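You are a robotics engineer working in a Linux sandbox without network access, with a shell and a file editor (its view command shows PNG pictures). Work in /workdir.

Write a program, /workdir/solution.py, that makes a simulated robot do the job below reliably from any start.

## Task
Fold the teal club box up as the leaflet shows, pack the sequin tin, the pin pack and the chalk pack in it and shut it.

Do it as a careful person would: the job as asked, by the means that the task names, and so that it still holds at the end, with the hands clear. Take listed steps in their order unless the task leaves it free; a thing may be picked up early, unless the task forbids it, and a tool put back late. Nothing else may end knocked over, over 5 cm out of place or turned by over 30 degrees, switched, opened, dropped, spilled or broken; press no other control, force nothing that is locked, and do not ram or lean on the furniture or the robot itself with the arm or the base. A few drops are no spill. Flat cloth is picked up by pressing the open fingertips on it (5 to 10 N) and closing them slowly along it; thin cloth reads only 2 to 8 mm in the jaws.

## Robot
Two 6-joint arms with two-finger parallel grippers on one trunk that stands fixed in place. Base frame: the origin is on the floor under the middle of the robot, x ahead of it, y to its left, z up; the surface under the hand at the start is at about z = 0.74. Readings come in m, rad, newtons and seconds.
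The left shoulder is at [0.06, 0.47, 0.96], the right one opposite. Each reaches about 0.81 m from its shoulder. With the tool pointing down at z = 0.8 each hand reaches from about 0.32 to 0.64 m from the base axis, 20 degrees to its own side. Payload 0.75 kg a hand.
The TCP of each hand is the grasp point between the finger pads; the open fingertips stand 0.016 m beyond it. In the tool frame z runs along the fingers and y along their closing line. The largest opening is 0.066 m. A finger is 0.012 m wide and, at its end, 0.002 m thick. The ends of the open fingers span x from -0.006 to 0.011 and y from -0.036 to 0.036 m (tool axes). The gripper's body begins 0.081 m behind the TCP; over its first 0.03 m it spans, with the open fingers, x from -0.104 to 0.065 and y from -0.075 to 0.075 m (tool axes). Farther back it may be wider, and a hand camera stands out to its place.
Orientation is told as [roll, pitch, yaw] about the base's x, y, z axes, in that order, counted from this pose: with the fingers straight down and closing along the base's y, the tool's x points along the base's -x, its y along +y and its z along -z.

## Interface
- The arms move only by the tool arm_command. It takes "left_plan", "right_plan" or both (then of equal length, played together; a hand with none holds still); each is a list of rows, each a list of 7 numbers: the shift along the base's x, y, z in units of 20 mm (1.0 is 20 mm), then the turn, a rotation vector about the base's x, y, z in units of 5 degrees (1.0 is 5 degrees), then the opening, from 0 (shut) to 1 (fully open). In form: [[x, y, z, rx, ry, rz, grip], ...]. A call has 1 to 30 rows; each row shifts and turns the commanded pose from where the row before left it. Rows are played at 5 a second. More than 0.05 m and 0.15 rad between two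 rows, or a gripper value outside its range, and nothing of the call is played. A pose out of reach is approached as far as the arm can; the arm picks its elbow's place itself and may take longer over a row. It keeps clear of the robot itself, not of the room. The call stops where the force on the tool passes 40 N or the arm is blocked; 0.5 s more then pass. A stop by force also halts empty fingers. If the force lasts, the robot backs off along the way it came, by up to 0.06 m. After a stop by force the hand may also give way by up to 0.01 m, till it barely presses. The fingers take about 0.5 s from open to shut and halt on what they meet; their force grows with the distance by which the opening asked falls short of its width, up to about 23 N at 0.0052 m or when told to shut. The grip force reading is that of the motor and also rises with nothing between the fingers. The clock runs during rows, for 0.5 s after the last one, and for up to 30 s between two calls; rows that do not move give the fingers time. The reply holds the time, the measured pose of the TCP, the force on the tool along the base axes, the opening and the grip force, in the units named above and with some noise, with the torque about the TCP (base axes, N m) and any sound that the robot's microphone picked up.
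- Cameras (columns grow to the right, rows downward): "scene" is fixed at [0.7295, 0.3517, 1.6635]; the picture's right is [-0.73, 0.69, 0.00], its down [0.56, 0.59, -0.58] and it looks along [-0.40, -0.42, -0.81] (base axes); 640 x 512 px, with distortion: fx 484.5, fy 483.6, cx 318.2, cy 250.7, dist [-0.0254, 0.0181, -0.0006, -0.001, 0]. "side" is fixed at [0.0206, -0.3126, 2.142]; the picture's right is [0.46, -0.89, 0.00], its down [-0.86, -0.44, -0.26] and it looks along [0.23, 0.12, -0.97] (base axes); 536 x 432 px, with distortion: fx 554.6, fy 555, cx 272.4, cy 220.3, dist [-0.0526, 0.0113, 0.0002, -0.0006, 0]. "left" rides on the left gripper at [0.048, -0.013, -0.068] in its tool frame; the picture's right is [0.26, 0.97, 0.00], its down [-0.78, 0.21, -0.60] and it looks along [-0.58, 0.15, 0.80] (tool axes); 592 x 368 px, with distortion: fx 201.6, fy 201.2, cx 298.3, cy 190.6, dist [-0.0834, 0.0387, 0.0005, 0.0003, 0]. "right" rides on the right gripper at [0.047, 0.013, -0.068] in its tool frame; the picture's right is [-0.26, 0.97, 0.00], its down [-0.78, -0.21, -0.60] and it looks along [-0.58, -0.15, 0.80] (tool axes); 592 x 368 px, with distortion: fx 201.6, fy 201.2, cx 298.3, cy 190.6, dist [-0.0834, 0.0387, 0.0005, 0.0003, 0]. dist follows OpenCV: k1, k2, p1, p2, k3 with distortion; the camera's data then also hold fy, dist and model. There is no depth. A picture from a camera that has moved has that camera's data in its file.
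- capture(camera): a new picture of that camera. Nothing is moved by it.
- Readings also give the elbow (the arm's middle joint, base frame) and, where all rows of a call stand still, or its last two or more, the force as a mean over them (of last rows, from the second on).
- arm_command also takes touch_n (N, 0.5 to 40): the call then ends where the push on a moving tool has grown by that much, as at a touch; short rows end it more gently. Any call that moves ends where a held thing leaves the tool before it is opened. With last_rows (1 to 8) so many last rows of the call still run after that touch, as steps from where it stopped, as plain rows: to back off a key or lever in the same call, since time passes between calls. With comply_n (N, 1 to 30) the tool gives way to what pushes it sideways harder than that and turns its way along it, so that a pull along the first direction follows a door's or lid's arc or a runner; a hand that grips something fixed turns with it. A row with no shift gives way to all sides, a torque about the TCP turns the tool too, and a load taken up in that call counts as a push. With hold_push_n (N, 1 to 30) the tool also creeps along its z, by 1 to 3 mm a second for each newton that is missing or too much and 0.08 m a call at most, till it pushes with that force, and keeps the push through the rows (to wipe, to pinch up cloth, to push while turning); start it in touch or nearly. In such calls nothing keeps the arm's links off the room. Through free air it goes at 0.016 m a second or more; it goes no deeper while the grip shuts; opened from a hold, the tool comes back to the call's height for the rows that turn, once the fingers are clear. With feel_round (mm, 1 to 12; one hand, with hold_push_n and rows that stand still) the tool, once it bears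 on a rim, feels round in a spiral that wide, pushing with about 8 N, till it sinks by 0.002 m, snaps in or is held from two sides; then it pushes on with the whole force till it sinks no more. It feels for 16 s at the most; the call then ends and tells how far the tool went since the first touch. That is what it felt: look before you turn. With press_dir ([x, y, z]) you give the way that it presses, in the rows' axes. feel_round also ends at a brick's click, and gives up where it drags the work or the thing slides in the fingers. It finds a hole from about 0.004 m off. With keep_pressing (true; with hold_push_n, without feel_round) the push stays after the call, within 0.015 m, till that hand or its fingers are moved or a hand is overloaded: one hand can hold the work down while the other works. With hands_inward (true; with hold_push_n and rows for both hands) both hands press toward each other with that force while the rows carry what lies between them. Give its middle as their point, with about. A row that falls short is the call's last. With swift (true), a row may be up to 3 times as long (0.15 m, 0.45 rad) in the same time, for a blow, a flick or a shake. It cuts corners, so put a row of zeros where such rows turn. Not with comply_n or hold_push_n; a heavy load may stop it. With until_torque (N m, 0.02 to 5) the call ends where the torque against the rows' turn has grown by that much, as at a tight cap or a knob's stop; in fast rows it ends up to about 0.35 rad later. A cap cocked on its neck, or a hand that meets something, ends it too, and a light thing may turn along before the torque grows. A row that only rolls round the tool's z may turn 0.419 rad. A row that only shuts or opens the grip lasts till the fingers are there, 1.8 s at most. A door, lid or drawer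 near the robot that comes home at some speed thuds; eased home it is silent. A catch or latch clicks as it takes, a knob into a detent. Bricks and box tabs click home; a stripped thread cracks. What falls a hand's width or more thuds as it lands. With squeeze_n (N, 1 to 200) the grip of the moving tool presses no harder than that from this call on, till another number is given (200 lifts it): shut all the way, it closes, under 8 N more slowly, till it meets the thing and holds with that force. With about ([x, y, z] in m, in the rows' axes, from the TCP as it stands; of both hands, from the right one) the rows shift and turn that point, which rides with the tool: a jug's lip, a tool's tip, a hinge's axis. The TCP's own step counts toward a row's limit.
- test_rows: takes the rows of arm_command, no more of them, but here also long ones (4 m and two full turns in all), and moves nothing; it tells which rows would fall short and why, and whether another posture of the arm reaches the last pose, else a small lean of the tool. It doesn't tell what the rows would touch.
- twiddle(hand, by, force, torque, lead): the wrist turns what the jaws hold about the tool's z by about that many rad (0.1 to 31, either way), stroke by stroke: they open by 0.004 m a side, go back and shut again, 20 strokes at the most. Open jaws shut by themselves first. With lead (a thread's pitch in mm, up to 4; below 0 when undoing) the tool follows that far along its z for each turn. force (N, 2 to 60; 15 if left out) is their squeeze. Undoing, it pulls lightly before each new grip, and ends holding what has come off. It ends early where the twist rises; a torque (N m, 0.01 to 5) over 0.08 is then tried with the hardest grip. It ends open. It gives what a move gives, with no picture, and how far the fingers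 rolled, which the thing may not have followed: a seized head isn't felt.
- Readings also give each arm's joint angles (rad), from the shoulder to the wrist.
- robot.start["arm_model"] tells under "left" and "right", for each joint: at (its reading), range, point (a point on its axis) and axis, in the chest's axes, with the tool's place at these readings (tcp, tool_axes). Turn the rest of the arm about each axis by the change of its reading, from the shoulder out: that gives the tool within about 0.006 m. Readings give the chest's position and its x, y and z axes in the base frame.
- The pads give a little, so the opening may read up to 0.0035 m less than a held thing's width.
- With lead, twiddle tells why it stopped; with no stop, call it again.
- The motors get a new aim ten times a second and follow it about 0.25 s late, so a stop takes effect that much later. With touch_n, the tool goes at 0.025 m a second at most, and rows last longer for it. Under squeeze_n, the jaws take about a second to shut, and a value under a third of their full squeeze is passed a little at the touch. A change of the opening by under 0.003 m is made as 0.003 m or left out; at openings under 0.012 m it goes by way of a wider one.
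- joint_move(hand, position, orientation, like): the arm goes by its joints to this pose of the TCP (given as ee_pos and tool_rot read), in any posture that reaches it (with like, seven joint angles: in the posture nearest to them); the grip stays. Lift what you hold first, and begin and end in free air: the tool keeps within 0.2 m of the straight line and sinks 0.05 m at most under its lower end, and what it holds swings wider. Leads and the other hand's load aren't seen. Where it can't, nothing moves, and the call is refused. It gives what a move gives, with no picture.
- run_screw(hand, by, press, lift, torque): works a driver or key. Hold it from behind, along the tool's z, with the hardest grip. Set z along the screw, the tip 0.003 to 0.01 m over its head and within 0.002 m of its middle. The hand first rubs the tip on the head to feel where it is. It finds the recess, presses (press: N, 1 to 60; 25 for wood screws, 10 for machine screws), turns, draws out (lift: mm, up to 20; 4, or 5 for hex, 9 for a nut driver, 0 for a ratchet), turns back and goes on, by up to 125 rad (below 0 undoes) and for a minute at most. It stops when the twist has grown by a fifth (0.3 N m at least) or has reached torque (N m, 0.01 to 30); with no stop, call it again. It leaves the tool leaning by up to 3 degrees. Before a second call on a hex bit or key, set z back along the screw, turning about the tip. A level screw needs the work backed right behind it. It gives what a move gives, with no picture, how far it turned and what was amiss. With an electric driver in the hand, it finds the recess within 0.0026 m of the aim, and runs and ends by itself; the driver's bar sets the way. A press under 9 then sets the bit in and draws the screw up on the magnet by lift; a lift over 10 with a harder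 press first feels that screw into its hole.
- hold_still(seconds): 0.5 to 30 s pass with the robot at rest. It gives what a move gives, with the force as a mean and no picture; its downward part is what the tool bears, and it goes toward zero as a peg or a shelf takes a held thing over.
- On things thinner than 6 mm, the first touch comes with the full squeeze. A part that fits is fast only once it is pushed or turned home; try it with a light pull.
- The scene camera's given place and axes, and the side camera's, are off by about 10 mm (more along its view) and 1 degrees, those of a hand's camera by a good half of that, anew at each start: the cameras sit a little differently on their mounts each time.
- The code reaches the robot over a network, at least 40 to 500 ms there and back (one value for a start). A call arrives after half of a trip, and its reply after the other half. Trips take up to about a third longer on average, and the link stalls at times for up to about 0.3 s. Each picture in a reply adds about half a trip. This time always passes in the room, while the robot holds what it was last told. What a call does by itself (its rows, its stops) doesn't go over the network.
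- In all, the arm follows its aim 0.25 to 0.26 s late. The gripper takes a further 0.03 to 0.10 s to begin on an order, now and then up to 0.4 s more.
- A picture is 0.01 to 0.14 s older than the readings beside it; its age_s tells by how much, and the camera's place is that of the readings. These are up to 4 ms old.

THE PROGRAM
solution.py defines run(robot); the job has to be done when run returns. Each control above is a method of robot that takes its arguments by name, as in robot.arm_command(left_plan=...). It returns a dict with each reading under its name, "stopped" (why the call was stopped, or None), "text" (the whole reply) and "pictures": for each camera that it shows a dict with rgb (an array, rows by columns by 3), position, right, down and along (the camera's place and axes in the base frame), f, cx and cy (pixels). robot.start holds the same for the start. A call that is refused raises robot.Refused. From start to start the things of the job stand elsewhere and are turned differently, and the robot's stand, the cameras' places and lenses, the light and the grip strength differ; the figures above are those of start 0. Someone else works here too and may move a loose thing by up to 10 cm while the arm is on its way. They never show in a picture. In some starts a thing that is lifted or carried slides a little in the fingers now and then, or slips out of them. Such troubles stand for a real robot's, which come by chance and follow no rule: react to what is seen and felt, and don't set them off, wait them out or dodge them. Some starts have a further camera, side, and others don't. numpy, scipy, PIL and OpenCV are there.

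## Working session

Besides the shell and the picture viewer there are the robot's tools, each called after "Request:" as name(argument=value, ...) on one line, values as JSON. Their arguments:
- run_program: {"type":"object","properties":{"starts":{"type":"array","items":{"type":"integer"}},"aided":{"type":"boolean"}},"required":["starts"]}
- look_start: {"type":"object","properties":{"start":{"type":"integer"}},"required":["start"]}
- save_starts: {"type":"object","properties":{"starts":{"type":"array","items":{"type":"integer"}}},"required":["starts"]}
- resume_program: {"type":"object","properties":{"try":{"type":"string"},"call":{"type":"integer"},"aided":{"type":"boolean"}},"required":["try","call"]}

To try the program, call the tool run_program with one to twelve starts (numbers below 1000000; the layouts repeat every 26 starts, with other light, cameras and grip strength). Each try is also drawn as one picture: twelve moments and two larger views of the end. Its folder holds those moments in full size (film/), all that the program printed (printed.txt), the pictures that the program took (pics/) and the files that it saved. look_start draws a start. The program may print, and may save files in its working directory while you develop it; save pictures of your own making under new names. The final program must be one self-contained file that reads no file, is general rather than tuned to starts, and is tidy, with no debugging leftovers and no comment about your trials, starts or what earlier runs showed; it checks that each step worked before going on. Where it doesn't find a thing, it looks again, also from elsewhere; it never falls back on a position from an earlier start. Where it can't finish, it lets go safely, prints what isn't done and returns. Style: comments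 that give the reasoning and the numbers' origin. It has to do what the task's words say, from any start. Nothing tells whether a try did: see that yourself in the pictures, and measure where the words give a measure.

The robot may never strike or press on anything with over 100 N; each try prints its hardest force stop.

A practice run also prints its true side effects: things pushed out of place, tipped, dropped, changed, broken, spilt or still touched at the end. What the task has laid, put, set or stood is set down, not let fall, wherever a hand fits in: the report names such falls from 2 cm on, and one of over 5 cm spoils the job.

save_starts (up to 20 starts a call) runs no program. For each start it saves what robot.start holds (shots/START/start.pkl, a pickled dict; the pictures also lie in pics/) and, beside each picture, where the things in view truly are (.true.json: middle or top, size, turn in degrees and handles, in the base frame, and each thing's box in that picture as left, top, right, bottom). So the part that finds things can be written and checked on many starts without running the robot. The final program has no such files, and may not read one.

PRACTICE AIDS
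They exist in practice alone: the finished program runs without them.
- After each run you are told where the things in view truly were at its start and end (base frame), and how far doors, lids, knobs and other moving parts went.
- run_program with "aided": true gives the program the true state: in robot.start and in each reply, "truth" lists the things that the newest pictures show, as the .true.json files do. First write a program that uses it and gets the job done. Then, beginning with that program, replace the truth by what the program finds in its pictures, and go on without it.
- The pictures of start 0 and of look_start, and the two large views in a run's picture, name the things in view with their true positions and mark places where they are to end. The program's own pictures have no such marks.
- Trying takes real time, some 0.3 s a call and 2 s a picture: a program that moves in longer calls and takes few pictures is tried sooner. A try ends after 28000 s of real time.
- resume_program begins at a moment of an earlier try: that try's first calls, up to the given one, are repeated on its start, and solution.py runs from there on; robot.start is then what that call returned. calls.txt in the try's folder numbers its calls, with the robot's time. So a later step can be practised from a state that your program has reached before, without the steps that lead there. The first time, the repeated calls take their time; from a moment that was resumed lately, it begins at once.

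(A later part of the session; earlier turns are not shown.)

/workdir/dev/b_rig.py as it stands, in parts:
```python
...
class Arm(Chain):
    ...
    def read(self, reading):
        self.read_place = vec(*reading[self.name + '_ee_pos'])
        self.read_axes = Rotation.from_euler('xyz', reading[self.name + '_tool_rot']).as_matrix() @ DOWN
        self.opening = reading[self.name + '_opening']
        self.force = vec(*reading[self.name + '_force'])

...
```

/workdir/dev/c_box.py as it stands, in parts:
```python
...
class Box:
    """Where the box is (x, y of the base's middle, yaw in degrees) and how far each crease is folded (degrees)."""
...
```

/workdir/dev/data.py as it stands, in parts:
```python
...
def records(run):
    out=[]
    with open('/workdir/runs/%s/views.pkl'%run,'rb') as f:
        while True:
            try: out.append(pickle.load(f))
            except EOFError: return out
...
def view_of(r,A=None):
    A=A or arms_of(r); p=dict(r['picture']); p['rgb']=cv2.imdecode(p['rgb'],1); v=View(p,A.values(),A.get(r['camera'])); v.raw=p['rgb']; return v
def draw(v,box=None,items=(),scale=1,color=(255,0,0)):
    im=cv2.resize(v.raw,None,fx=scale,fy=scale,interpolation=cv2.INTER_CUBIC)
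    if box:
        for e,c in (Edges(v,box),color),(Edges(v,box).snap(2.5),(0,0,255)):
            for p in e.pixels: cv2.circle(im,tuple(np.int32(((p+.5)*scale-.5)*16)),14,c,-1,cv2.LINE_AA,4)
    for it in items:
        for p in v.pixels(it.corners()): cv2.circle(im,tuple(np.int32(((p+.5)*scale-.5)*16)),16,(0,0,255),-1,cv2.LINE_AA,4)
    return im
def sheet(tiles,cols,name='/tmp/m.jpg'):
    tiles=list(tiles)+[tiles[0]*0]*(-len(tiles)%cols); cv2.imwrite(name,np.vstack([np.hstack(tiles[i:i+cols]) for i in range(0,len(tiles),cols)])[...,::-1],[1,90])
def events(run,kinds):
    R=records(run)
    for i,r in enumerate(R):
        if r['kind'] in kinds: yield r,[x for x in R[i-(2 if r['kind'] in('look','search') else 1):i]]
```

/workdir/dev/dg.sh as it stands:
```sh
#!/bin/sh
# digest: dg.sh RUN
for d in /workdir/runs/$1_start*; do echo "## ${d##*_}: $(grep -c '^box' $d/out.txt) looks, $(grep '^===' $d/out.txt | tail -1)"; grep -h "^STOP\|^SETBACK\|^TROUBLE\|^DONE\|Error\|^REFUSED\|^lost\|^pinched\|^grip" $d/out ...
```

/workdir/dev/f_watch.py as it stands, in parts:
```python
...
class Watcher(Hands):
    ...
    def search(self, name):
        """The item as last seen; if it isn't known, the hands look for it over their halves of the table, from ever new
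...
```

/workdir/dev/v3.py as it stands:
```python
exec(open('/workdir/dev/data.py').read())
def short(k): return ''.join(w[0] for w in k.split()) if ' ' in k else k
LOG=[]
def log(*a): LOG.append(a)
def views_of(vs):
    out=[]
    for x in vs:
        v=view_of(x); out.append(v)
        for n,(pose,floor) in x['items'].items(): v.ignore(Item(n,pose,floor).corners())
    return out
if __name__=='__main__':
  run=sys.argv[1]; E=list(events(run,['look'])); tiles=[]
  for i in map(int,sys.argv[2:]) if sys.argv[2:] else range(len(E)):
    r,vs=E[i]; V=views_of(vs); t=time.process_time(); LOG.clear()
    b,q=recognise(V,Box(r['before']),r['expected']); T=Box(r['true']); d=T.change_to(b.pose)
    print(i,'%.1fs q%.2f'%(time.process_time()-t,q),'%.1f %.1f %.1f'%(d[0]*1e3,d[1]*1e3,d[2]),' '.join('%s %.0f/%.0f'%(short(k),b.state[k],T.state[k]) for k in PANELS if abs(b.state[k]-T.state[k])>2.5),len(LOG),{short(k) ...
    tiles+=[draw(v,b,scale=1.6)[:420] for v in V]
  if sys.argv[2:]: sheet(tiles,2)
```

Request:
run_program(starts=[104,110,108,116,123,119], aided=true)

```text
start 104: the program ran to its end; ended at 1226 s after 434 calls; force stops 4, the hardest at 42 N; side effects: none; picture: runs/062_start104/film.png
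truly, at the start (base frame, m): teal club box middle [0.395, -0.118, 0.741], turned -145.0 degrees; sequin tin middle [0.389, -0.507, 0.75], turned 45.0 degrees; teal club box inside top [0.395, -0.119, 0.743], turned -145.0 degrees; pin pack middle [0.337, -0.359, 0.75], turned 28.0 degrees; chalk pack middle [0.395, 0.308, 0.749], turned -115.0 degrees; teal club box inner wall middle [0.303, 0.014, 0.741], turned to 0.0 degrees (shut 90.0, open 0.0); teal club box wall top middle [0.319, -0.008, 0.741], turned to -0.0 degrees (shut 90.0, open 0.0); teal club box front wall middle [0.334, -0.031, 0.741], turned to -0.0 degrees (shut 90.0, open 0.0); teal club box right front ear middle [0.242, -0.092, 0.741], turned to -0.0 degrees (shut 90.0, open 0.0); teal club box right lid wing middle [0.431, -0.347, 0.741], turned to 0.0 degrees (shut 90.0, open 0.0); teal club box right back ear middle [0.364, -0.267, 0.741], turned to 0.0 degrees (shut 90.0, open 0.0); teal club box left front ear middle [0.424, 0.033, 0.741], turned to -0.0 degrees (shut 90.0, open 0.0); teal club box right side middle [0.304, -0.181, 0.741], turned to 0.0 degrees (shut 90.0, open 0.0); teal club box lid middle [0.512, -0.287, 0.741], turned to 0.0 degrees (shut 90.0, open 0.0); teal club box left side middle [0.485, -0.055, 0.741], turned to 0.0 degrees (shut 90.0, open 0.0); teal club box back wall middle [0.455, -0.205, 0.741], turned to -0.0 degrees (shut 90.0, open 0.0)
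truly, at the end (base frame, m): teal club box middle [0.41, 0.049, 0.742], turned 175.0 degrees; sequin tin middle [0.389, -0.507, 0.75], turned 45.0 degrees; teal club box inside top [0.41, 0.047, 0.743], turned 175.0 degrees; pin pack middle [0.337, -0.359, 0.75], turned 28.0 degrees; chalk pack middle [0.395, 0.327, 0.749], turned 179.0 degrees; teal club box wall top middle [0.417, 0.127, 0.79], turned to 81.0 degrees (shut 90.0, open 0.0); teal club box left back ear middle [0.463, -0.032, 0.766], turned to 95.4 degrees (shut 90.0, open 0.0); teal club box left front ear middle [0.475, 0.121, 0.766], turned to 89.6 degrees (shut 90.0, open 0.0); teal club box inner wall middle [0.417, 0.123, 0.767], turned to 98.0 degrees (shut 90.0, open 0.0); teal club box left side middle [0.497, 0.04, 0.766], turned to 88.9 degrees (shut 90.0, open 0.0); teal club box front wall middle [0.418, 0.13, 0.766], turned to 89.5 degrees (shut 90.0, open 0.0); teal club box left lid wing middle [0.49, -0.169, 0.742], turned to 0.1 degrees (shut 90.0, open 0.0); teal club box back wall middle [0.4, -0.057, 0.742], turned to 0.0 degrees (shut 90.0, open 0.0); teal club box lid middle [0.391, -0.157, 0.741], turned to -0.0 degrees (shut 90.0, open 0.0); teal club box right front ear middle [0.36, 0.132, 0.766], turned to 89.6 degrees (shut 90.0, open 0.0); teal club box right back ear middle [0.343, -0.024, 0.766], turned to 88.6 degrees (shut 90.0, open 0.0)
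truly, parts that move: teal club box inner wall turns from 90 (shut) to 0 (open) degrees: 0 at the start, -0.5 to 108 on the way, 98 at the end; teal club box wall top turns from 90 (shut) to 0 (open) degrees: -0 at the start, -0 to 98.1 on the way, 81 at the end; teal club box front wall turns from 90 (shut) to 0 (open) degrees: -0 at the start, -0 to 96.3 on the way, 89.5 at the end; teal club box right front ear turns from 90 (shut) to 0 (open) degrees: -0 at the start, -34.2 to 147.4 on the way, 89.6 at the end; teal club box right lid wing turns from 90 (shut) to 0 (open) degrees: 0 at the start, 0 to 0.1 on the way, 0.1 at the end; teal club box right back ear turns from 90 (shut) to 0 (open) degrees: 0 at the start, -34.2 to 157.4 on the way, 88.6 at the end; teal club box left front ear turns from 90 (shut) to 0 (open) degrees: -0 at the start, -33 to 141 on the way, 89.6 at the end; teal club box right side turns from 90 (shut) to 0 (open) degrees: 0 at the start, 0 to 148.3 on the way, 88.9 at the end

start 110: the program ran to its end; ended at 1210 s after 479 calls; force stops 1, the hardest at 41 N; side effects: none; picture: runs/062_start110/film.png
truly, at the start (base frame, m): teal club box middle [0.354, -0.23, 0.741], turned 9.0 degrees; sequin tin middle [0.244, -0.599, 0.75], turned -111.0 degrees; teal club box inside top [0.354, -0.229, 0.743], turned 9.0 degrees; pin pack middle [0.48, -0.476, 0.75], turned -53.0 degrees; chalk pack middle [0.343, 0.277, 0.749], turned -100.0 degrees; teal club box lid middle [0.321, -0.027, 0.741], turned to 0.0 degrees (shut 90.0, open 0.0); teal club box left lid wing middle [0.221, -0.04, 0.741], turned to 0.0 degrees (shut 90.0, open 0.0); teal club box lid flap middle [0.305, 0.068, 0.741],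 turned to 0.0 degrees (shut 90.0, open 0.0); teal club box back wall middle [0.337, -0.126, 0.741], turned to -0.0 degrees (shut 90.0, open 0.0); teal club box left back ear middle [0.228, -0.144, 0.741], turned to 0.0 degrees (shut 90.0, open 0.0); teal club box right lid wing middle [0.42, -0.007, 0.741], turned to 0.0 degrees (shut 90.0, open 0.0); teal club box right back ear middle [0.446, -0.109, 0.741], turned to 0.0 degrees (shut 90.0, open 0.0); teal club box left side middle [0.245, -0.248, 0.741], turned to 0.0 degrees (shut 90.0, open 0.0); teal club box right side middle [0.464, -0.212, 0.741], turned to 0.0 degrees (shut 90.0, open 0.0); teal club box inner wall middle [0.38, -0.388, 0.741], turned to 0.0 degrees (shut 90.0, open 0.0); teal club box wall top middle [0.376, -0.362, 0.741], turned to -0.0 degrees (shut 90.0, open 0.0)
truly, at the end (base frame, m): teal club box middle [0.399, -0.065, 0.742], turned 1.0 degrees; sequin tin middle [0.244, -0.599, 0.75], turned -111.0 degrees; teal club box inside top [0.399, -0.063, 0.743], turned 1.0 degrees; pin pack middle [0.48, -0.476, 0.75], turned -53.0 degrees; chalk pack middle [0.361, 0.354, 0.749], turned -173.0 degrees; teal club box right side middle [0.487, -0.063, 0.766], turned to 86.7 degrees (shut 90.0, open 0.0); teal club box right back ear middle [0.458, 0.015, 0.767], turned to 89.3 degrees (shut 90.0, open 0.0); teal club box right front ear middle [0.46, -0.152, 0.767], turned to 70.8 degrees (shut 90.0, open 0.0); teal club box right lid wing middle [0.496, 0.146, 0.742], turned to 0.2 degrees (shut 90.0, open 0.0); teal club box lid middle [0.395, 0.141, 0.742], turned to -0.2 degrees (shut 90.0, open 0.0); teal club box inner wall middle [0.4, -0.18, 0.781], turned to 47.6 degrees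 (shut 90.0, open 0.0); teal club box back wall middle [0.397, 0.041, 0.742], turned to 0.1 degrees (shut 90.0, open 0.0); teal club box left front ear middle [0.341, -0.149, 0.767], turned to 80.8 degrees (shut 90.0, open 0.0); teal club box front wall middle [0.4, -0.17, 0.748], turned to 16.3 degrees (shut 90.0, open 0.0); teal club box left back ear middle [0.336, 0.014, 0.767], turned to 87.8 degrees (shut 90.0, open 0.0); teal club box wall top middle [0.401, -0.193, 0.758], turned to 60.7 degrees (shut 90.0, open 0.0)
truly, parts that move: teal club box lid turns from 90 (shut) to 0 (open) degrees: 0 at the start, -0.3 to 4.9 on the way, -0.2 at the end; teal club box left lid wing turns from 90 (shut) to 0 (open) degrees: 0 at the start, 0 to 0.1 on the way, 0.1 at the end; teal club box lid flap turns from 90 (shut) to 0 (open) degrees: 0 at the start, 0 to 0.3 on the way, 0.3 at the end; teal club box back wall turns from 90 (shut) to 0 (open) degrees: -0 at the start, -1 to 14.4 on the way, 0.1 at the end; teal club box left back ear turns from 90 (shut) to 0 (open) degrees: 0 at the start, -34.1 to 157 on the way, 87.8 at the end; teal club box right lid wing turns from 90 (shut) to 0 (open) degrees: 0 at the start, 0 to 0.2 on the way, 0.2 at the end; teal club box right back ear turns from 90 (shut) to 0 (open) degrees: 0 at the start, -60.4 to 159.6 on the way, 89.3 at the end; teal club box left side turns from 90 (shut) to 0 (open) degrees: 0 at the start, 0 to 148.3 on the way, 86.2 at the end

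start 108: the program ran to its end; ended at 1279 s after 483 calls; force stops 4, the hardest at 46 N; side effects: none; picture: runs/062_start108/film.png
truly, at the start (base frame, m): teal club box middle [0.447, -0.112, 0.741], turned 143.0 degrees; sequin tin middle [0.52, -0.375, 0.75], turned -26.0 degrees; teal club box inside top [0.446, -0.113, 0.743], turned 143.0 degrees; pin pack middle [0.369, -0.485, 0.75], turned 110.0 degrees; chalk pack middle [0.461, 0.226, 0.749], turned -76.0 degrees; teal club box right side middle [0.359, -0.045, 0.741], turned to 0.0 degrees (shut 90.0, open 0.0); teal club box left lid wing middle [0.4, -0.339, 0.741], turned to 0.0 degrees (shut 90.0, open 0.0); teal club box lid middle [0.322, -0.276, 0.741], turned to 0.0 degrees (shut 90.0, open 0.0); teal club box right back ear middle [0.295, -0.129, 0.741], turned to 0.0 degrees (shut 90.0, open 0.0); teal club box right front ear middle [0.424, 0.041, 0.741], turned to -0.0 degrees (shut 90.0, open 0.0); teal club box lid flap middle [0.264, -0.352, 0.741], turned to 0.0 degrees (shut 90.0, open 0.0); teal club box back wall middle [0.383, -0.196, 0.741], turned to -0.0 degrees (shut 90.0, open 0.0); teal club box left back ear middle [0.471, -0.262, 0.741], turned to 0.0 degrees (shut 90.0, open 0.0); teal club box right lid wing middle [0.24, -0.218, 0.741], turned to 0.0 degrees (shut 90.0, open 0.0); teal club box front wall middle [0.511, -0.028, 0.741], turned to -0.0 degrees (shut 90.0, open 0.0); teal club box wall top middle [0.527, -0.006, 0.741], turned to -0.0 degrees (shut 90.0, open 0.0)
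truly, at the end (base frame, m): teal club box middle [0.411, 0.053, 0.741], turned 175.0 degrees; sequin tin middle [0.52, -0.375, 0.75], turned -26.0 degrees; teal club box inside top [0.411, 0.051, 0.743], turned 175.0 degrees; pin pack middle [0.369, -0.485, 0.75], turned 110.0 degrees; chalk pack middle [0.494, 0.321, 0.749], turned -180.0 degrees; teal club box inner wall middle [0.42, 0.152, 0.796], turned to 41.8 degrees (shut 90.0, open 0.0); teal club box left back ear middle [0.465, -0.032, 0.768], turned to 88.1 degrees (shut 90.0, open 0.0); teal club box left front ear middle [0.478, 0.129, 0.768], turned to 81.4 degrees (shut 90.0, open 0.0); teal club box left side middle [0.499, 0.045, 0.766], turned to 85.5 degrees (shut 90.0, open 0.0); teal club box wall top middle [0.422, 0.169, 0.777], turned to 54.4 degrees (shut 90.0, open 0.0); teal club box left lid wing middle [0.492, -0.165, 0.742], turned to 0.1 degrees (shut 90.0, open 0.0); teal club box back wall middle [0.401, -0.053, 0.742], turned to 1.6 degrees (shut 90.0, open 0.0); teal club box front wall middle [0.42, 0.152, 0.757], turned to 41.4 degrees (shut 90.0, open 0.0); teal club box lid middle [0.392, -0.153, 0.742], turned to -2.0 degrees (shut 90.0, open 0.0); teal club box right front ear middle [0.359, 0.139, 0.767], turned to 84.5 degrees (shut 90.0, open 0.0); teal club box right back ear middle [0.343, -0.02, 0.767], turned to 88.8 degrees (shut 90.0, open 0.0)
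truly, parts that move: teal club box right side turns from 90 (shut) to 0 (open) degrees: 0 at the start, 0 to 147.8 on the way, 86.2 at the end; teal club box left lid wing turns from 90 (shut) to 0 (open) degrees: 0 at the start, 0 to 0.1 on the way, 0.1 at the end; teal club box lid turns from 90 (shut) to 0 (open) degrees: 0 at the start, -2 to 1.8 on the way, -2 at the end; teal club box right back ear turns from 90 (shut) to 0 (open) degrees: 0 at the start, -32.3 to 158.8 on the way, 88.8 at the end; teal club box right front ear turns from 90 (shut) to 0 (open) degrees: -0 at the start, -32.4 to 151 on the way, 84.5 at the end; teal club box lid flap turns from 90 (shut) to 0 (open) degrees: 0 at the start, 0 to 0.4 on the way, 0.4 at the end; teal club box back wall turns from 90 (shut) to 0 (open) degrees: -0 at the start, -0 to 18.8 on the way, 1.6 at the end; teal club box left back ear turns from 90 (shut) to 0 (open) degrees: 0 at the start, -41.1 to 155.9 on the way, 88.1 at the end

start 116: the program ran to its end; ended at 1548 s after 620 calls; force stops 0; side effects: none; picture: runs/062_start116/film.png
truly, at the start (base frame, m): teal club box middle [0.361, -0.132, 0.741], turned 23.0 degrees; sequin tin middle [0.287, -0.431, 0.75], turned 0.0 degrees; teal club box inside top [0.36, -0.131, 0.743], turned 23.0 degrees; pin pack middle [0.585, -0.394, 0.75], turned 94.0 degrees; chalk pack middle [0.422, 0.32, 0.749], turned -76.0 degrees; teal club box inner wall middle [0.423, -0.28, 0.741], turned to -0.0 degrees (shut 90.0, open 0.0); teal club box wall top middle [0.413, -0.255, 0.741], turned to -0.0 degrees (shut 90.0, open 0.0); teal club box left front ear middle [0.301, -0.274, 0.741], turned to -0.0 degrees (shut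 90.0, open 0.0); teal club box front wall middle [0.402, -0.23, 0.741], turned to -0.0 degrees (shut 90.0, open 0.0); teal club box lid middle [0.281, 0.058, 0.741], turned to -0.0 degrees (shut 90.0, open 0.0); teal club box back wall middle [0.32, -0.035, 0.741], turned to -0.0 degrees (shut 90.0, open 0.0); teal club box left lid wing middle [0.187, 0.021, 0.741], turned to 0.0 degrees (shut 90.0, open 0.0); teal club box right lid wing middle [0.372, 0.1, 0.741], turned to 0.0 degrees (shut 90.0, open 0.0); teal club box lid flap middle [0.243, 0.146, 0.741], turned to 0.0 degrees (shut 90.0, open 0.0); teal club box left back ear middle [0.218, -0.078, 0.741], turned to 0.0 degrees (shut 90.0, open 0.0); teal club box right back ear middle [0.422, 0.008, 0.741], turned to 0.0 degrees (shut 90.0, open 0.0)
truly, at the end (base frame, m): teal club box middle [0.405, -0.011, 0.741], turned 2.0 degrees; sequin tin middle [0.361, 0.009, 0.753], turned -178.0 degrees; teal club box inside top [0.405, -0.009, 0.743], turned 2.0 degrees; pin pack middle [0.435, 0.013, 0.753], turned -178.0 degrees; chalk pack middle [0.404, -0.041, 0.752], turned 2.0 degrees; white lead middle [0.38, 0.503, 0.743]; white plug middle [0.359, 0.599, 0.746], turned 0.0 degrees; teal club box wall top middle [0.408, -0.089, 0.79], turned to 83.1 degrees (shut 90.0, open 0.0); teal club box left front ear middle [0.35, -0.091, 0.766], turned to 89.6 degrees (shut 90.0, open 0.0); teal club box front wall middle [0.408, -0.093, 0.766], turned to 89.4 degrees (shut 90.0, open 0.0); teal club box inner wall middle [0.408, -0.086, 0.767], turned to 96.0 degrees (shut 90.0, open 0.0); teal club box lid flap middle [0.407, -0.081, 0.763], turned to 86.0 degrees (shut 90.0, open 0.0); teal club box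 left back ear middle [0.342, 0.065, 0.766], turned to 89.5 degrees (shut 90.0, open 0.0); teal club box back wall middle [0.402, 0.071, 0.766], turned to 88.5 degrees (shut 90.0, open 0.0); teal club box right front ear middle [0.465, -0.087, 0.766], turned to 89.6 degrees (shut 90.0, open 0.0); teal club box right back ear middle [0.462, 0.068, 0.766], turned to 93.6 degrees (shut 90.0, open 0.0)
truly, parts that move: teal club box inner wall turns from 90 (shut) to 0 (open) degrees: -0 at the start, -0.2 to 108.3 on the way, 96 at the end; teal club box wall top turns from 90 (shut) to 0 (open) degrees: -0 at the start, -0 to 97.5 on the way, 83.1 at the end; teal club box left front ear turns from 90 (shut) to 0 (open) degrees: -0 at the start, -38.3 to 143.7 on the way, 89.6 at the end; teal club box front wall turns from 90 (shut) to 0 (open) degrees: -0 at the start, -0.1 to 95.7 on the way, 89.4 at the end; teal club box lid turns from 90 (shut) to 0 (open) degrees: -0 at the start, -0.3 to 93.9 on the way, 93.9 at the end; teal club box back wall turns from 90 (shut) to 0 (open) degrees: -0 at the start, -0.5 to 90.6 on the way, 88.5 at the end; teal club box left lid wing turns from 90 (shut) to 0 (open) degrees: 0 at the start, 0 to 148.8 on the way, 87.8 at the end; teal club box right lid wing turns from 90 (shut) to 0 (open) degrees: 0 at the start, 0 to 156.8 on the way, 91.4 at the end

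start 123: the program ran to its end; ended at 1714 s after 645 calls; force stops 0; side effects: none; picture: runs/062_start123/film.png
truly, at the start (base frame, m): teal club box middle [0.452, -0.049, 0.741], turned -152.0 degrees; sequin tin middle [0.41, -0.432, 0.75], turned 52.0 degrees; teal club box inside top [0.453, -0.051, 0.743], turned -152.0 degrees; pin pack middle [0.37, -0.29, 0.75], turned -133.0 degrees; chalk pack middle [0.614, 0.24, 0.749], turned 87.0 degrees; teal club box wall top middle [0.389, 0.068, 0.741], turned to -0.0 degrees (shut 90.0, open 0.0); teal club box front wall middle [0.402, 0.044, 0.741], turned to -0.0 degrees (shut 90.0, open 0.0); teal club box inner wall middle [0.376, 0.092, 0.741], turned to 0.0 degrees (shut 90.0, open 0.0); teal club box right front ear middle [0.304, -0.006, 0.741], turned to -0.0 degrees (shut 90.0, open 0.0); teal club box right lid wing middle [0.462, -0.281, 0.741], turned to 0.0 degrees (shut 90.0, open 0.0); teal club box right back ear middle [0.404, -0.194, 0.741], turned to 0.0 degrees (shut 90.0, open 0.0); teal club box left front ear middle [0.499, 0.098, 0.741], turned to -0.0 degrees (shut 90.0, open 0.0); teal club box right side middle [0.354, -0.101, 0.741], turned to 0.0 degrees (shut 90.0, open 0.0); teal club box lid middle [0.549, -0.231, 0.741], turned to 0.0 degrees (shut 90.0, open 0.0); teal club box left side middle [0.549, 0.003, 0.741], turned to 0.0 degrees (shut 90.0, open 0.0); teal club box back wall middle [0.502, -0.142, 0.741], turned to -0.0 degrees (shut 90.0, open 0.0)
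truly, at the end (base frame, m): teal club box middle [0.407, -0.002, 0.741], turned 177.0 degrees; sequin tin middle [0.367, -0.02, 0.753], turned 176.0 degrees; teal club box inside top [0.407, -0.004, 0.743], turned 177.0 degrees; pin pack middle [0.439, -0.026, 0.753], turned -2.0 degrees; chalk pack middle [0.405, 0.031, 0.752], turned 177.0 degrees; white lead middle [0.43, 0.453, 0.743]; white plug middle [0.409, 0.549, 0.746], turned 0.0 degrees; white plug middle [0.451, 0.549, 0.746], turned 0.0 degrees; teal club box wall top middle [0.411, 0.077, 0.79], turned to 80.6 degrees (shut 90.0, open 0.0); teal club box right front ear middle [0.354, 0.079, 0.766], turned to 89.6 degrees (shut 90.0, open 0.0); teal club box front wall middle [0.411, 0.08, 0.766], turned to 89.5 degrees (shut 90.0, open 0.0); teal club box back wall middle [0.403, -0.084, 0.766], turned to 88.2 degrees (shut 90.0, open 0.0); teal club box right back ear middle [0.343, -0.077, 0.766], turned to 90.0 degrees (shut 90.0, open 0.0); teal club box inner wall middle [0.411, 0.073, 0.767], turned to 98.5 degrees (shut 90.0, open 0.0); teal club box lid flap middle [0.411, 0.069, 0.763], turned to 85.6 degrees (shut 90.0, open 0.0); teal club box left front ear middle [0.468, 0.074, 0.766], turned to 89.6 degrees (shut 90.0, open 0.0)
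truly, parts that move: teal club box wall top turns from 90 (shut) to 0 (open) degrees: -0 at the start, -0 to 97.3 on the way, 80.6 at the end; teal club box front wall turns from 90 (shut) to 0 (open) degrees: -0 at the start, -0 to 95.7 on the way, 89.5 at the end; teal club box inner wall turns from 90 (shut) to 0 (open) degrees: 0 at the start, -0.4 to 108 on the way, 98.5 at the end; teal club box right front ear turns from 90 (shut) to 0 (open) degrees: -0 at the start, -32.4 to 158 on the way, 89.6 at the end; teal club box right lid wing turns from 90 (shut) to 0 (open) degrees: 0 at the start, 0 to 148.4 on the way, 87.8 at the end; teal club box right back ear turns from 90 (shut) to 0 (open) degrees: 0 at the start, -32.3 to 157 on the way, 90 at the end; teal club box left front ear turns from 90 (shut) to 0 (open) degrees: -0 at the start, -35.1 to 140.8 on the way, 89.6 at the end; teal club box right side turns from 90 (shut) to 0 (open) degrees: 0 at the start, 0 to 147.9 on the way, 89.6 at the end

start 119: the program ran to its end; ended at 1971 s after 776 calls; force stops 3, the hardest at 43 N; side effects: none; picture: runs/062_start119/film.png
truly, at the start (base frame, m): teal club box middle [0.43, -0.2, 0.741], turned 52.0 degrees; sequin tin middle [0.306, -0.406, 0.75], turned 41.0 degrees; teal club box inside top [0.429, -0.199, 0.743], turned 52.0 degrees; pin pack middle [0.401, -0.48, 0.75], turned 50.0 degrees; chalk pack middle [0.473, 0.245, 0.749], turned 72.0 degrees; teal club box lid middle [0.268, -0.072, 0.741], turned to -0.0 degrees (shut 90.0, open 0.0); teal club box right lid wing middle [0.329, 0.008, 0.741], turned to 0.0 degrees (shut 90.0, open 0.0); teal club box lid flap middle [0.193, -0.012, 0.741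], turned to 0.0 degrees (shut 90.0, open 0.0); teal club box back wall middle [0.347, -0.135, 0.741], turned to -0.0 degrees (shut 90.0, open 0.0); teal club box left lid wing middle [0.203, -0.149, 0.741], turned to 0.0 degrees (shut 90.0, open 0.0); teal club box right back ear middle [0.416, -0.049, 0.741], turned to 0.0 degrees (shut 90.0, open 0.0); teal club box left back ear middle [0.279, -0.221, 0.741], turned to 0.0 degrees (shut 90.0, open 0.0); teal club box right side middle [0.499, -0.114, 0.741], turned to -0.0 degrees (shut 90.0, open 0.0); teal club box left side middle [0.361, -0.287, 0.741], turned to 0.0 degrees (shut 90.0, open 0.0); teal club box left front ear middle [0.445, -0.354, 0.741], turned to -0.0 degrees (shut 90.0, open 0.0); teal club box front wall middle [0.513, -0.266, 0.741], turned to -0.0 degrees (shut 90.0, open 0.0)
truly, at the end (base frame, m): teal club box middle [0.399, -0.009, 0.741], turned 2.0 degrees; sequin tin middle [0.356, 0.008, 0.753], turned 179.0 degrees; teal club box inside top [0.399, -0.008, 0.743], turned 2.0 degrees; pin pack middle [0.429, 0.016, 0.753], turned -179.0 degrees; chalk pack middle [0.396, -0.038, 0.752], turned -178.0 degrees; white lead middle [0.38, 0.503, 0.743]; white plug middle [0.359, 0.599, 0.746], turned 0.0 degrees; white plug middle [0.401, 0.599, 0.746], turned 0.0 degrees; teal club box wall top middle [0.402, -0.088, 0.79], turned to 85.6 degrees (shut 90.0, open 0.0); teal club box left front ear middle [0.344, -0.089, 0.766], turned to 89.6 degrees (shut 90.0, open 0.0); teal club box front wall middle [0.402, -0.091, 0.766], turned to 89.4 degrees (shut 90.0, open 0.0); teal club box inner wall middle [0.402, -0.084, 0.766], turned to 93.5 degrees (shut 90.0, open 0.0);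 teal club box lid flap middle [0.401, -0.08, 0.763], turned to 85.4 degrees (shut 90.0, open 0.0); teal club box left back ear middle [0.337, 0.067, 0.766], turned to 90.1 degrees (shut 90.0, open 0.0); teal club box back wall middle [0.397, 0.073, 0.766], turned to 88.1 degrees (shut 90.0, open 0.0); teal club box right front ear middle [0.459, -0.086, 0.766], turned to 89.6 degrees (shut 90.0, open 0.0)
truly, parts that move: teal club box lid turns from 90 (shut) to 0 (open) degrees: -0 at the start, -0.1 to 94.4 on the way, 94.4 at the end; teal club box right lid wing turns from 90 (shut) to 0 (open) degrees: 0 at the start, 0 to 153.3 on the way, 89.1 at the end; teal club box lid flap turns from 90 (shut) to 0 (open) degrees: 0 at the start, 0 to 117.2 on the way, 85.4 at the end; teal club box back wall turns from 90 (shut) to 0 (open) degrees: -0 at the start, -5.9 to 90.6 on the way, 88.1 at the end; teal club box left lid wing turns from 90 (shut) to 0 (open) degrees: 0 at the start, 0 to 149.4 on the way, 87.8 at the end; teal club box right back ear turns from 90 (shut) to 0 (open) degrees: 0 at the start, -38.4 to 171 on the way, 93.7 at the end; teal club box left back ear turns from 90 (shut) to 0 (open) degrees: 0 at the start, -64.2 to 155.9 on the way, 90.1 at the end; teal club box right side turns from 90 (shut) to 0 (open) degrees: -0 at the start, -0 to 149.4 on the way, 89.8 at the end
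```

```bash
cd /workdir/dev; ./dg.sh 062 70; sed -n '/mark sides/,$p' ../runs/062_start110/out.txt | grep -v "^pair\|^confirm\|^hold\|^item\|^move\|^fit" | cut -c1-150 | head -60
```

```text
## start104: 23 looks, === mark ears call 273 736s
 grip chalk pack 35.5 7.2 153s l; SETBACK the fingertip slipped over the edge; pinched 8.2 885s l; STOP call 343 stopped in row 15 (left hand): the force on the tool pas; SETBACK the left hand was stopped; STOP call 361 stopped in row 16 (left hand): the force on the tool pas; SETBACK the left hand was stopped; STOP call 391 stopped in row 13 (left hand): the force on the tool pas; SETBACK the left hand was stopped; STOP call 422 stopped in row 17 (left hand): the force on the tool pas; SETBACK the left hand was stopped; TROUBLE the front wall is not locked;
## start108: 27 looks, === mark ears call 246 641s
 grip chalk pack 35.5 8.2 125s l; pinched 23.4 793s l; STOP call 344 stopped in row 12 (left hand): the force on the tool pas; SETBACK the left hand was stopped; STOP call 387 stopped in row 14 (left hand): the force on the tool pas; SETBACK the left hand was stopped; STOP call 429 stopped in row 24 (left hand): the force on the tool pas; SETBACK the left hand was stopped; STOP call 472 stopped in row 17 (left hand): the force on the tool pas; SETBACK the left hand was stopped; TROUBLE the front wall is not locked;
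## start110: 25 looks, === mark ears call 240 580s
 grip chalk pack 35.5 8.2 125s l; pinched 21.5 741s r; STOP call 324 stopped in row 5 (right hand): the force on the tool pas; SETBACK the right hand was stopped; pinched 0.0 970s r; pinched 0.0 1080s r; SETBACK the box has been moved; TROUBLE the front wall is not locked;
## start116: 31 looks, === mark packed call 565 1398s
 grip chalk pack 35.5 8.3 156s l; pinched 21.8 786s r; STOP call 306 stopped in row 3 (right hand): the held thing left the t; SETBACK the right hand was stopped; pinched 8.6 895s r; grip sequin tin 48.8 7.9 1248s r; grip pin pack 41.0 7.8 1302s r; grip chalk pack 35.5 7.6 1347s l; SETBACK the box has been moved; DONE cpu 124.93 wall 2561.7;
## start119: 43 looks, === mark packed call 734 1850s
 grip chalk pack 35.4 8.1 138s l;2x SETBACK the fingertip slipped over the edge; STOP call 236 stopped in row 29 (left hand): the force on the tool pas; SETBACK the left hand was stopped; STOP call 296 stopped in row 9 (right hand): the force on the tool pas; SETBACK the right hand was stopped; pinched 8.0 1055s r; STOP call 418 stopped in row 28 (right hand): the force on the tool pa; SETBACK the right hand was stopped; pinched 8.0 1220s r; pinched 8.0 1304s r;2x SETBACK the fingertip slipped over the edge; grip sequin tin 48.8 9.0 1718s r; grip pin pack 41.2 7.2 1760s r; grip chalk pack 35.4 7.1 1808s l; DONE cpu 174.59 wall 3291.65;
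## start123: 33 looks, === mark packed call 603 1581s
 grip pin pack 41.0 7.9 146s r; SETBACK the fingertip slipped over the edge; pinched 8.4 860s l;4x SETBACK the fingertip slipped over the edge; grip sequin tin 48.6 7.8 1414s r; grip pin pack 41.0 7.3 1474s r; grip chalk pack 35.3 8.2 1542s l; DONE cpu 139.15 wall 2873.36;
=== mark sides call 144 315s
box c158 354s q90 397 -64 0.7 (-4 0 -0.1) 
ear 388s l tip 53.6 54.0 9.9 | miss 2.7 3.3 -2.1 | F -3 3 0 | 137.2 80.3
box c176 405s q86 397 -64 0.5 (-5 0 0.1) rs 80 rbe 76
ear 430s l tip 56.9 49.8 11.2 | miss 0.1 1.8 -0.8 | F -4 3 1 | 159.6 80.3
box c192 446s q89 398 -64 0.5 (-5 0 -0.2) rs 80 rbe 89
ear 470s l tip -57.8 49.9 9.9 | miss -2.1 -1.7 -2.0 | F -0 2 1 | 157.0 72.9
box c208 489s q88 398 -63 0.6 (-4 0 0.0) ls 73 lbe 87
ear 520s r tip 53.9 -60.8 11.2 | miss 3.3 -4.5 -0.8 | F -2 -3 1 | 130.3 76.9
box c225 538s q85 399 -64 0.6 (-5 0 -0.1) rs 77 rfe 73
ear 563s r tip -67.8 -54.2 9.9 | miss -1.2 -1.7 -2.2 | F -0 -3 1 | 145.0 70.0
box c240 580s q85 399 -64 0.6 (-4 1 0.1) ls 71 lfe 94/81
=== mark ears call 240 580s
touch 611s r tip -7.4 -180.0 0.8 | miss -3.6 1.8 0.8 | F -2 -13 8 | 
lift 616s r tip -7.6 -168.9 34.3 | miss -2.5 -0.3 -0.7 | F -0 -11 3 | 
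dwell 630s r tip -4.2 -55.0 85.3 | miss 0.8 -2.0 0.7 | F 0 -3 1 | 94.2
box c262 652s q86 401 -64 0.8 (-4 1 0.1) front 59/52 top 0/9 inner 0 lfe 94/81
square 673s r tip 83.0 -42.7 37.4 | miss 0.7 0.5 -1.7 | F 6 1 -2 | 92.0
square 675s r tip 101.7 -44.1 84.4 | miss -0.9 -1.3 1.0 | F 0 1 -1 | 87.9
square 697s l tip -89.6 47.7 36.2 | miss 0.8 2.1 -2.8 | F -4 1 -2 | 92.0
square 699s l tip -112.8 45.5 82.8 | miss -0.1 0.1 0.8 | F -0 -0 -1 | 86.1
box c285 716s q87 400 -65 0.3 (-5 0 -0.3) front 57/50 top 0/9 rs 88 rfe 86 ls 86 lfe 85
pinched 21.5 741s r tip -7.8 -59.8 10.7 | miss -2.8 14.5 1.7 | F -2 -0 10 | 88.7 88.9 73.6
pressed 750s r tip -8.0 -58.5 81.6 | miss -9.8 12.6 -12.8 | F 2 10 -12 | 88.6 65.2 99.5 | box 400.4 -71.0 -1.2 14.0
box c304 761s q76 404 -86 -0.8 (-3 -12 -0.5) front 74/53 top 80/53 inner 101/58 rs 89 rfe 90/86 rbe 3/90 rw 35/0 ls 85/89 lfe 90/84 lbe 29/88
square 790s r tip -90.0 -56.6 39.2 | miss 3.5 -2.4 0.1 | F -2 0 -0 | 91.9 | box 409.2 -74.0 1.3 0.0
square 792s r tip -108.3 -54.6 86.2 | miss -0.3 -1.0 -0.1 | F -1 0 -1 | 86.1
box c318 805s q71 406 -73 1.8 (-3 1 0.4) front 29/45 top 94/52 inner 100/58 rfe 100/84 rbe 89 rw 20/0 ls 85 lfe 100/83 lbe 87
STOP call 324 stopped in row 5 (right hand): the force on the tool passed its limit at 41 N (the readings are from after the stop); the commande
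SETBACK the right hand was stopped
box c334 844s q79 410 -36 3.6 (-4 -0 0.2) front 56 top 94/46 inner 18/51 rs 85 rfe 88/84 rw 5/0 ls 84 lfe 88/83
box c347 881s q88 398 -61 1.4 (-4 -0 0.1) top 66/46 inner 25/51 rw 0 lfe 76/84
square 905s r tip 83.1 -43.0 39.1 | miss 0.4 1.6 0.1 | F 6 0 -2 | 92.0
square 907s r tip 97.2 -43.4 87.2 | miss -0.2 0.7 1.0 | F 1 1 -0 | 87.9
square 925s l tip -89.4 47.1 36.7 | miss 0.4 3.1 -2.3 | F -4 1 -2 | 91.9
square 927s l tip -103.5 43.9 88.1 | miss 0.1 -0.1 1.5 | F -0 -0 -1 | 86.1
box c371 944s q88 398 -61 1.1 (-4 0 0.1) top 59/46 inner 34/51 rs 89 ls 86 lfe 76/84
pinched 0.0 970s r tip -2.3 -86.0 7.4 | miss 3.9 -9.8 -1.5 | F -3 -5 9 | 1.3 95.8 88.6
pressed 979s r tip -6.1 -79.1 94.3 | miss 0.2 -0.6 -0.2 | F 0 -0 -2 | 11.2 86.0 90.8
box c391 990s q88 401 -58 2.0 (-3 1 0.1) front 13 top 93/86 inner 78/91 rs 85 rfe 91 ls 70 lfe 86
square 1014s r tip 83.0 -41.1 38.2 | miss -0.4 2.4 -0.8 | F 7 1 1 | 91.9
square 1016s r tip 98.0 -42.7 87.5 | miss 0.1 0.8 1.2 | F 0 -0 -2 | 90.6
square 1040s l tip -92.1 47.0 37.8 | miss -2.9 1.7 -1.3 | F -5 1 -3 | 87.6
square 1043s l tip -110.8 43.3 83.7 | miss 1.6 -1.9 2.4 | F 0 -0 -1 | 73.0
box c414 1054s q86 400 -58 1.9 (-4 0 0.1) top 95/85 inner 77/91 rs 84 ls 72 lfe 92
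pinched 0.0 1080s r tip -4.1 -128.9 3.7 | miss 17.9 -46.5 -5.1 | F -2 -19 8 | -0.0 118.0 49.6 | box 415.0 -48.8 6.3 0.0
pressed 1090s r tip -4.8 -91.8 88.2 | miss 5.3 -10.5 -6.3 | F 5 0 -8 | 60.1 47.4 47.8 | box 408.6 -53.8 2.6 13.0
box c435 1104s q80 407 47 5.7 (-4 1 0.1) front 38/28 top 17/61 inner 87/48 lid 8/2 rs 80 rfe 69/72 ls 74 lfe 81
box c447 1140s q82 395 -64 1.5 (-8 -22 -4.4) front 44/28 top 15/61 inner 83/48 lid 0 ls 87
square 1160s r tip 83.2 -42.1 37.1 | miss 0.7 1.3 -1.9 | F 5 1 -3 | 91.6
square 1162s r tip 100.8 -42.8 85.4 | miss -0.4 -0.0 1.0 | F 0 -0 -1 | 86.7
square 1179s l tip -91.0 47.6 39.4 | miss -0.6 2.6 0.3 | F -4 -0 -3 | 89.8
square 1181s l tip -103.6 43.2 88.8 | miss 0.2 -1.7 2.1 | F 0 -0 -1 | 86.2
box c469 1190s q87 394 -64 0.7 (-5 0 -0.3) front 31/16 top 37/61 inner 107/48 rs 87 ls 87
SETBACK the box has been moved
box c479 1210s q81 396 -64 1.1 (-3 1 0.1) front 44/16 top 0/61 inner 97/48 rs 88 rfe 70 ls 85 lfe 82
TROUBLE the front wall is not locked
```

```bash
cd /workdir/dev; grep -h -A2 "^pinched" ../runs/062_start{104,108,116,119,123}/out.txt | grep -v "^fit\|^--\|^item" | cut -c1-135; cat > v12.py <<'E'
exec(open('/workdir/dev/v3.py').read().split("if __name__")[0])
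import re
tiles=[]
for run in ('062_start108','062_start110','062_start104'):
    t=float(re.search(r'pinched \S+ (\d+)s',open('/workdir/runs/%s/out.txt'%run).read()).group(1))
    r=min((r for r in records(run) if r['kind']=='view'),key=lambda r:abs(r['t']-t)); tiles.append(view_of(r).raw)
for r,vs in events('062_start104',['look']):
    if vs[0]['t']>885: tiles+=[draw(v,Box(r['found'])) for v in views_of(vs)]+[view_of(vs[0]).raw]; break
sheet(tiles,3)
E
python3 v12.py
```

```text
pinched 8.2 885s l tip 6.6 -76.2 9.4 | miss 1.9 1.2 0.5 | F 2 -2 10 | 90.1 72.2 108.0
pressed 894s l tip 6.2 -79.9 94.3 | miss 1.3 -0.5 -0.1 | F 1 -1 -2 | 89.5 80.8 98.3 heard: click, click
pinched 23.4 793s l tip 3.1 -60.1 12.1 | miss 1.5 13.8 3.1 | F 3 -1 12 | 88.7 95.6 63.9
pressed 802s l tip 3.5 -56.9 79.0 | miss 9.0 13.4 -15.3 | F -2 9 -16 | 88.7 78.5 89.5 | box 395.2 73.0 -177.9 19.0
pinched 21.8 786s r tip -4.8 -58.8 10.3 | miss -0.7 13.0 1.4 | F -2 -1 7 | 88.7 90.0 71.9
STOP call 306 stopped in row 3 (right hand): the held thing left the tool; the commanded pose is now the measured one
SETBACK the right hand was stopped
pinched 8.6 895s r tip -7.1 -71.9 6.9 | miss -2.7 -0.1 -2.0 | F -3 -2 9 | 90.0 71.9 108.3 | box 404.4 -60.4 1.0 0.0
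pressed 904s r tip -4.5 -74.3 94.6 | miss -0.0 -0.5 0.1 | F 0 0 -1 | 89.4 83.1 96.0 heard: click, click
pinched 8.0 1055s r tip -1.1 -76.2 10.0 | miss -1.8 0.3 1.1 | F -3 -3 11 | 90.0 69.6 110.5
pressed 1064s r tip -1.5 -79.0 95.1 | miss -2.2 -0.2 0.6 | F -1 -0 -2 | 89.7 69.7 108.2
pinched 8.0 1220s r tip 2.5 -76.7 7.5 | miss 0.2 0.7 -1.5 | F -2 -2 7 | 90.0 69.9 110.3
pressed 1229s r tip 2.4 -80.0 94.5 | miss 0.2 -0.3 0.0 | F -0 -0 -2 | 89.7 69.7 108.3
pinched 8.0 1304s r tip 1.6 -76.9 7.2 | miss -0.4 -0.0 -1.8 | F -1 -2 8 | 90.0 70.0 110.1
pressed 1314s r tip 1.6 -79.4 95.2 | miss 0.2 -1.1 0.7 | F -1 0 -0 | 89.4 85.8 93.3 heard: click, click
pinched 8.4 860s l tip 10.9 -81.0 9.1 | miss 2.1 -0.6 0.2 | F 3 -3 10 | 90.0 72.3 108.0
pressed 869s l tip 10.6 -84.7 95.6 | miss 1.7 -2.0 1.1 | F 0 0 -1 | 89.5 80.5 98.5 heard: click, click
```

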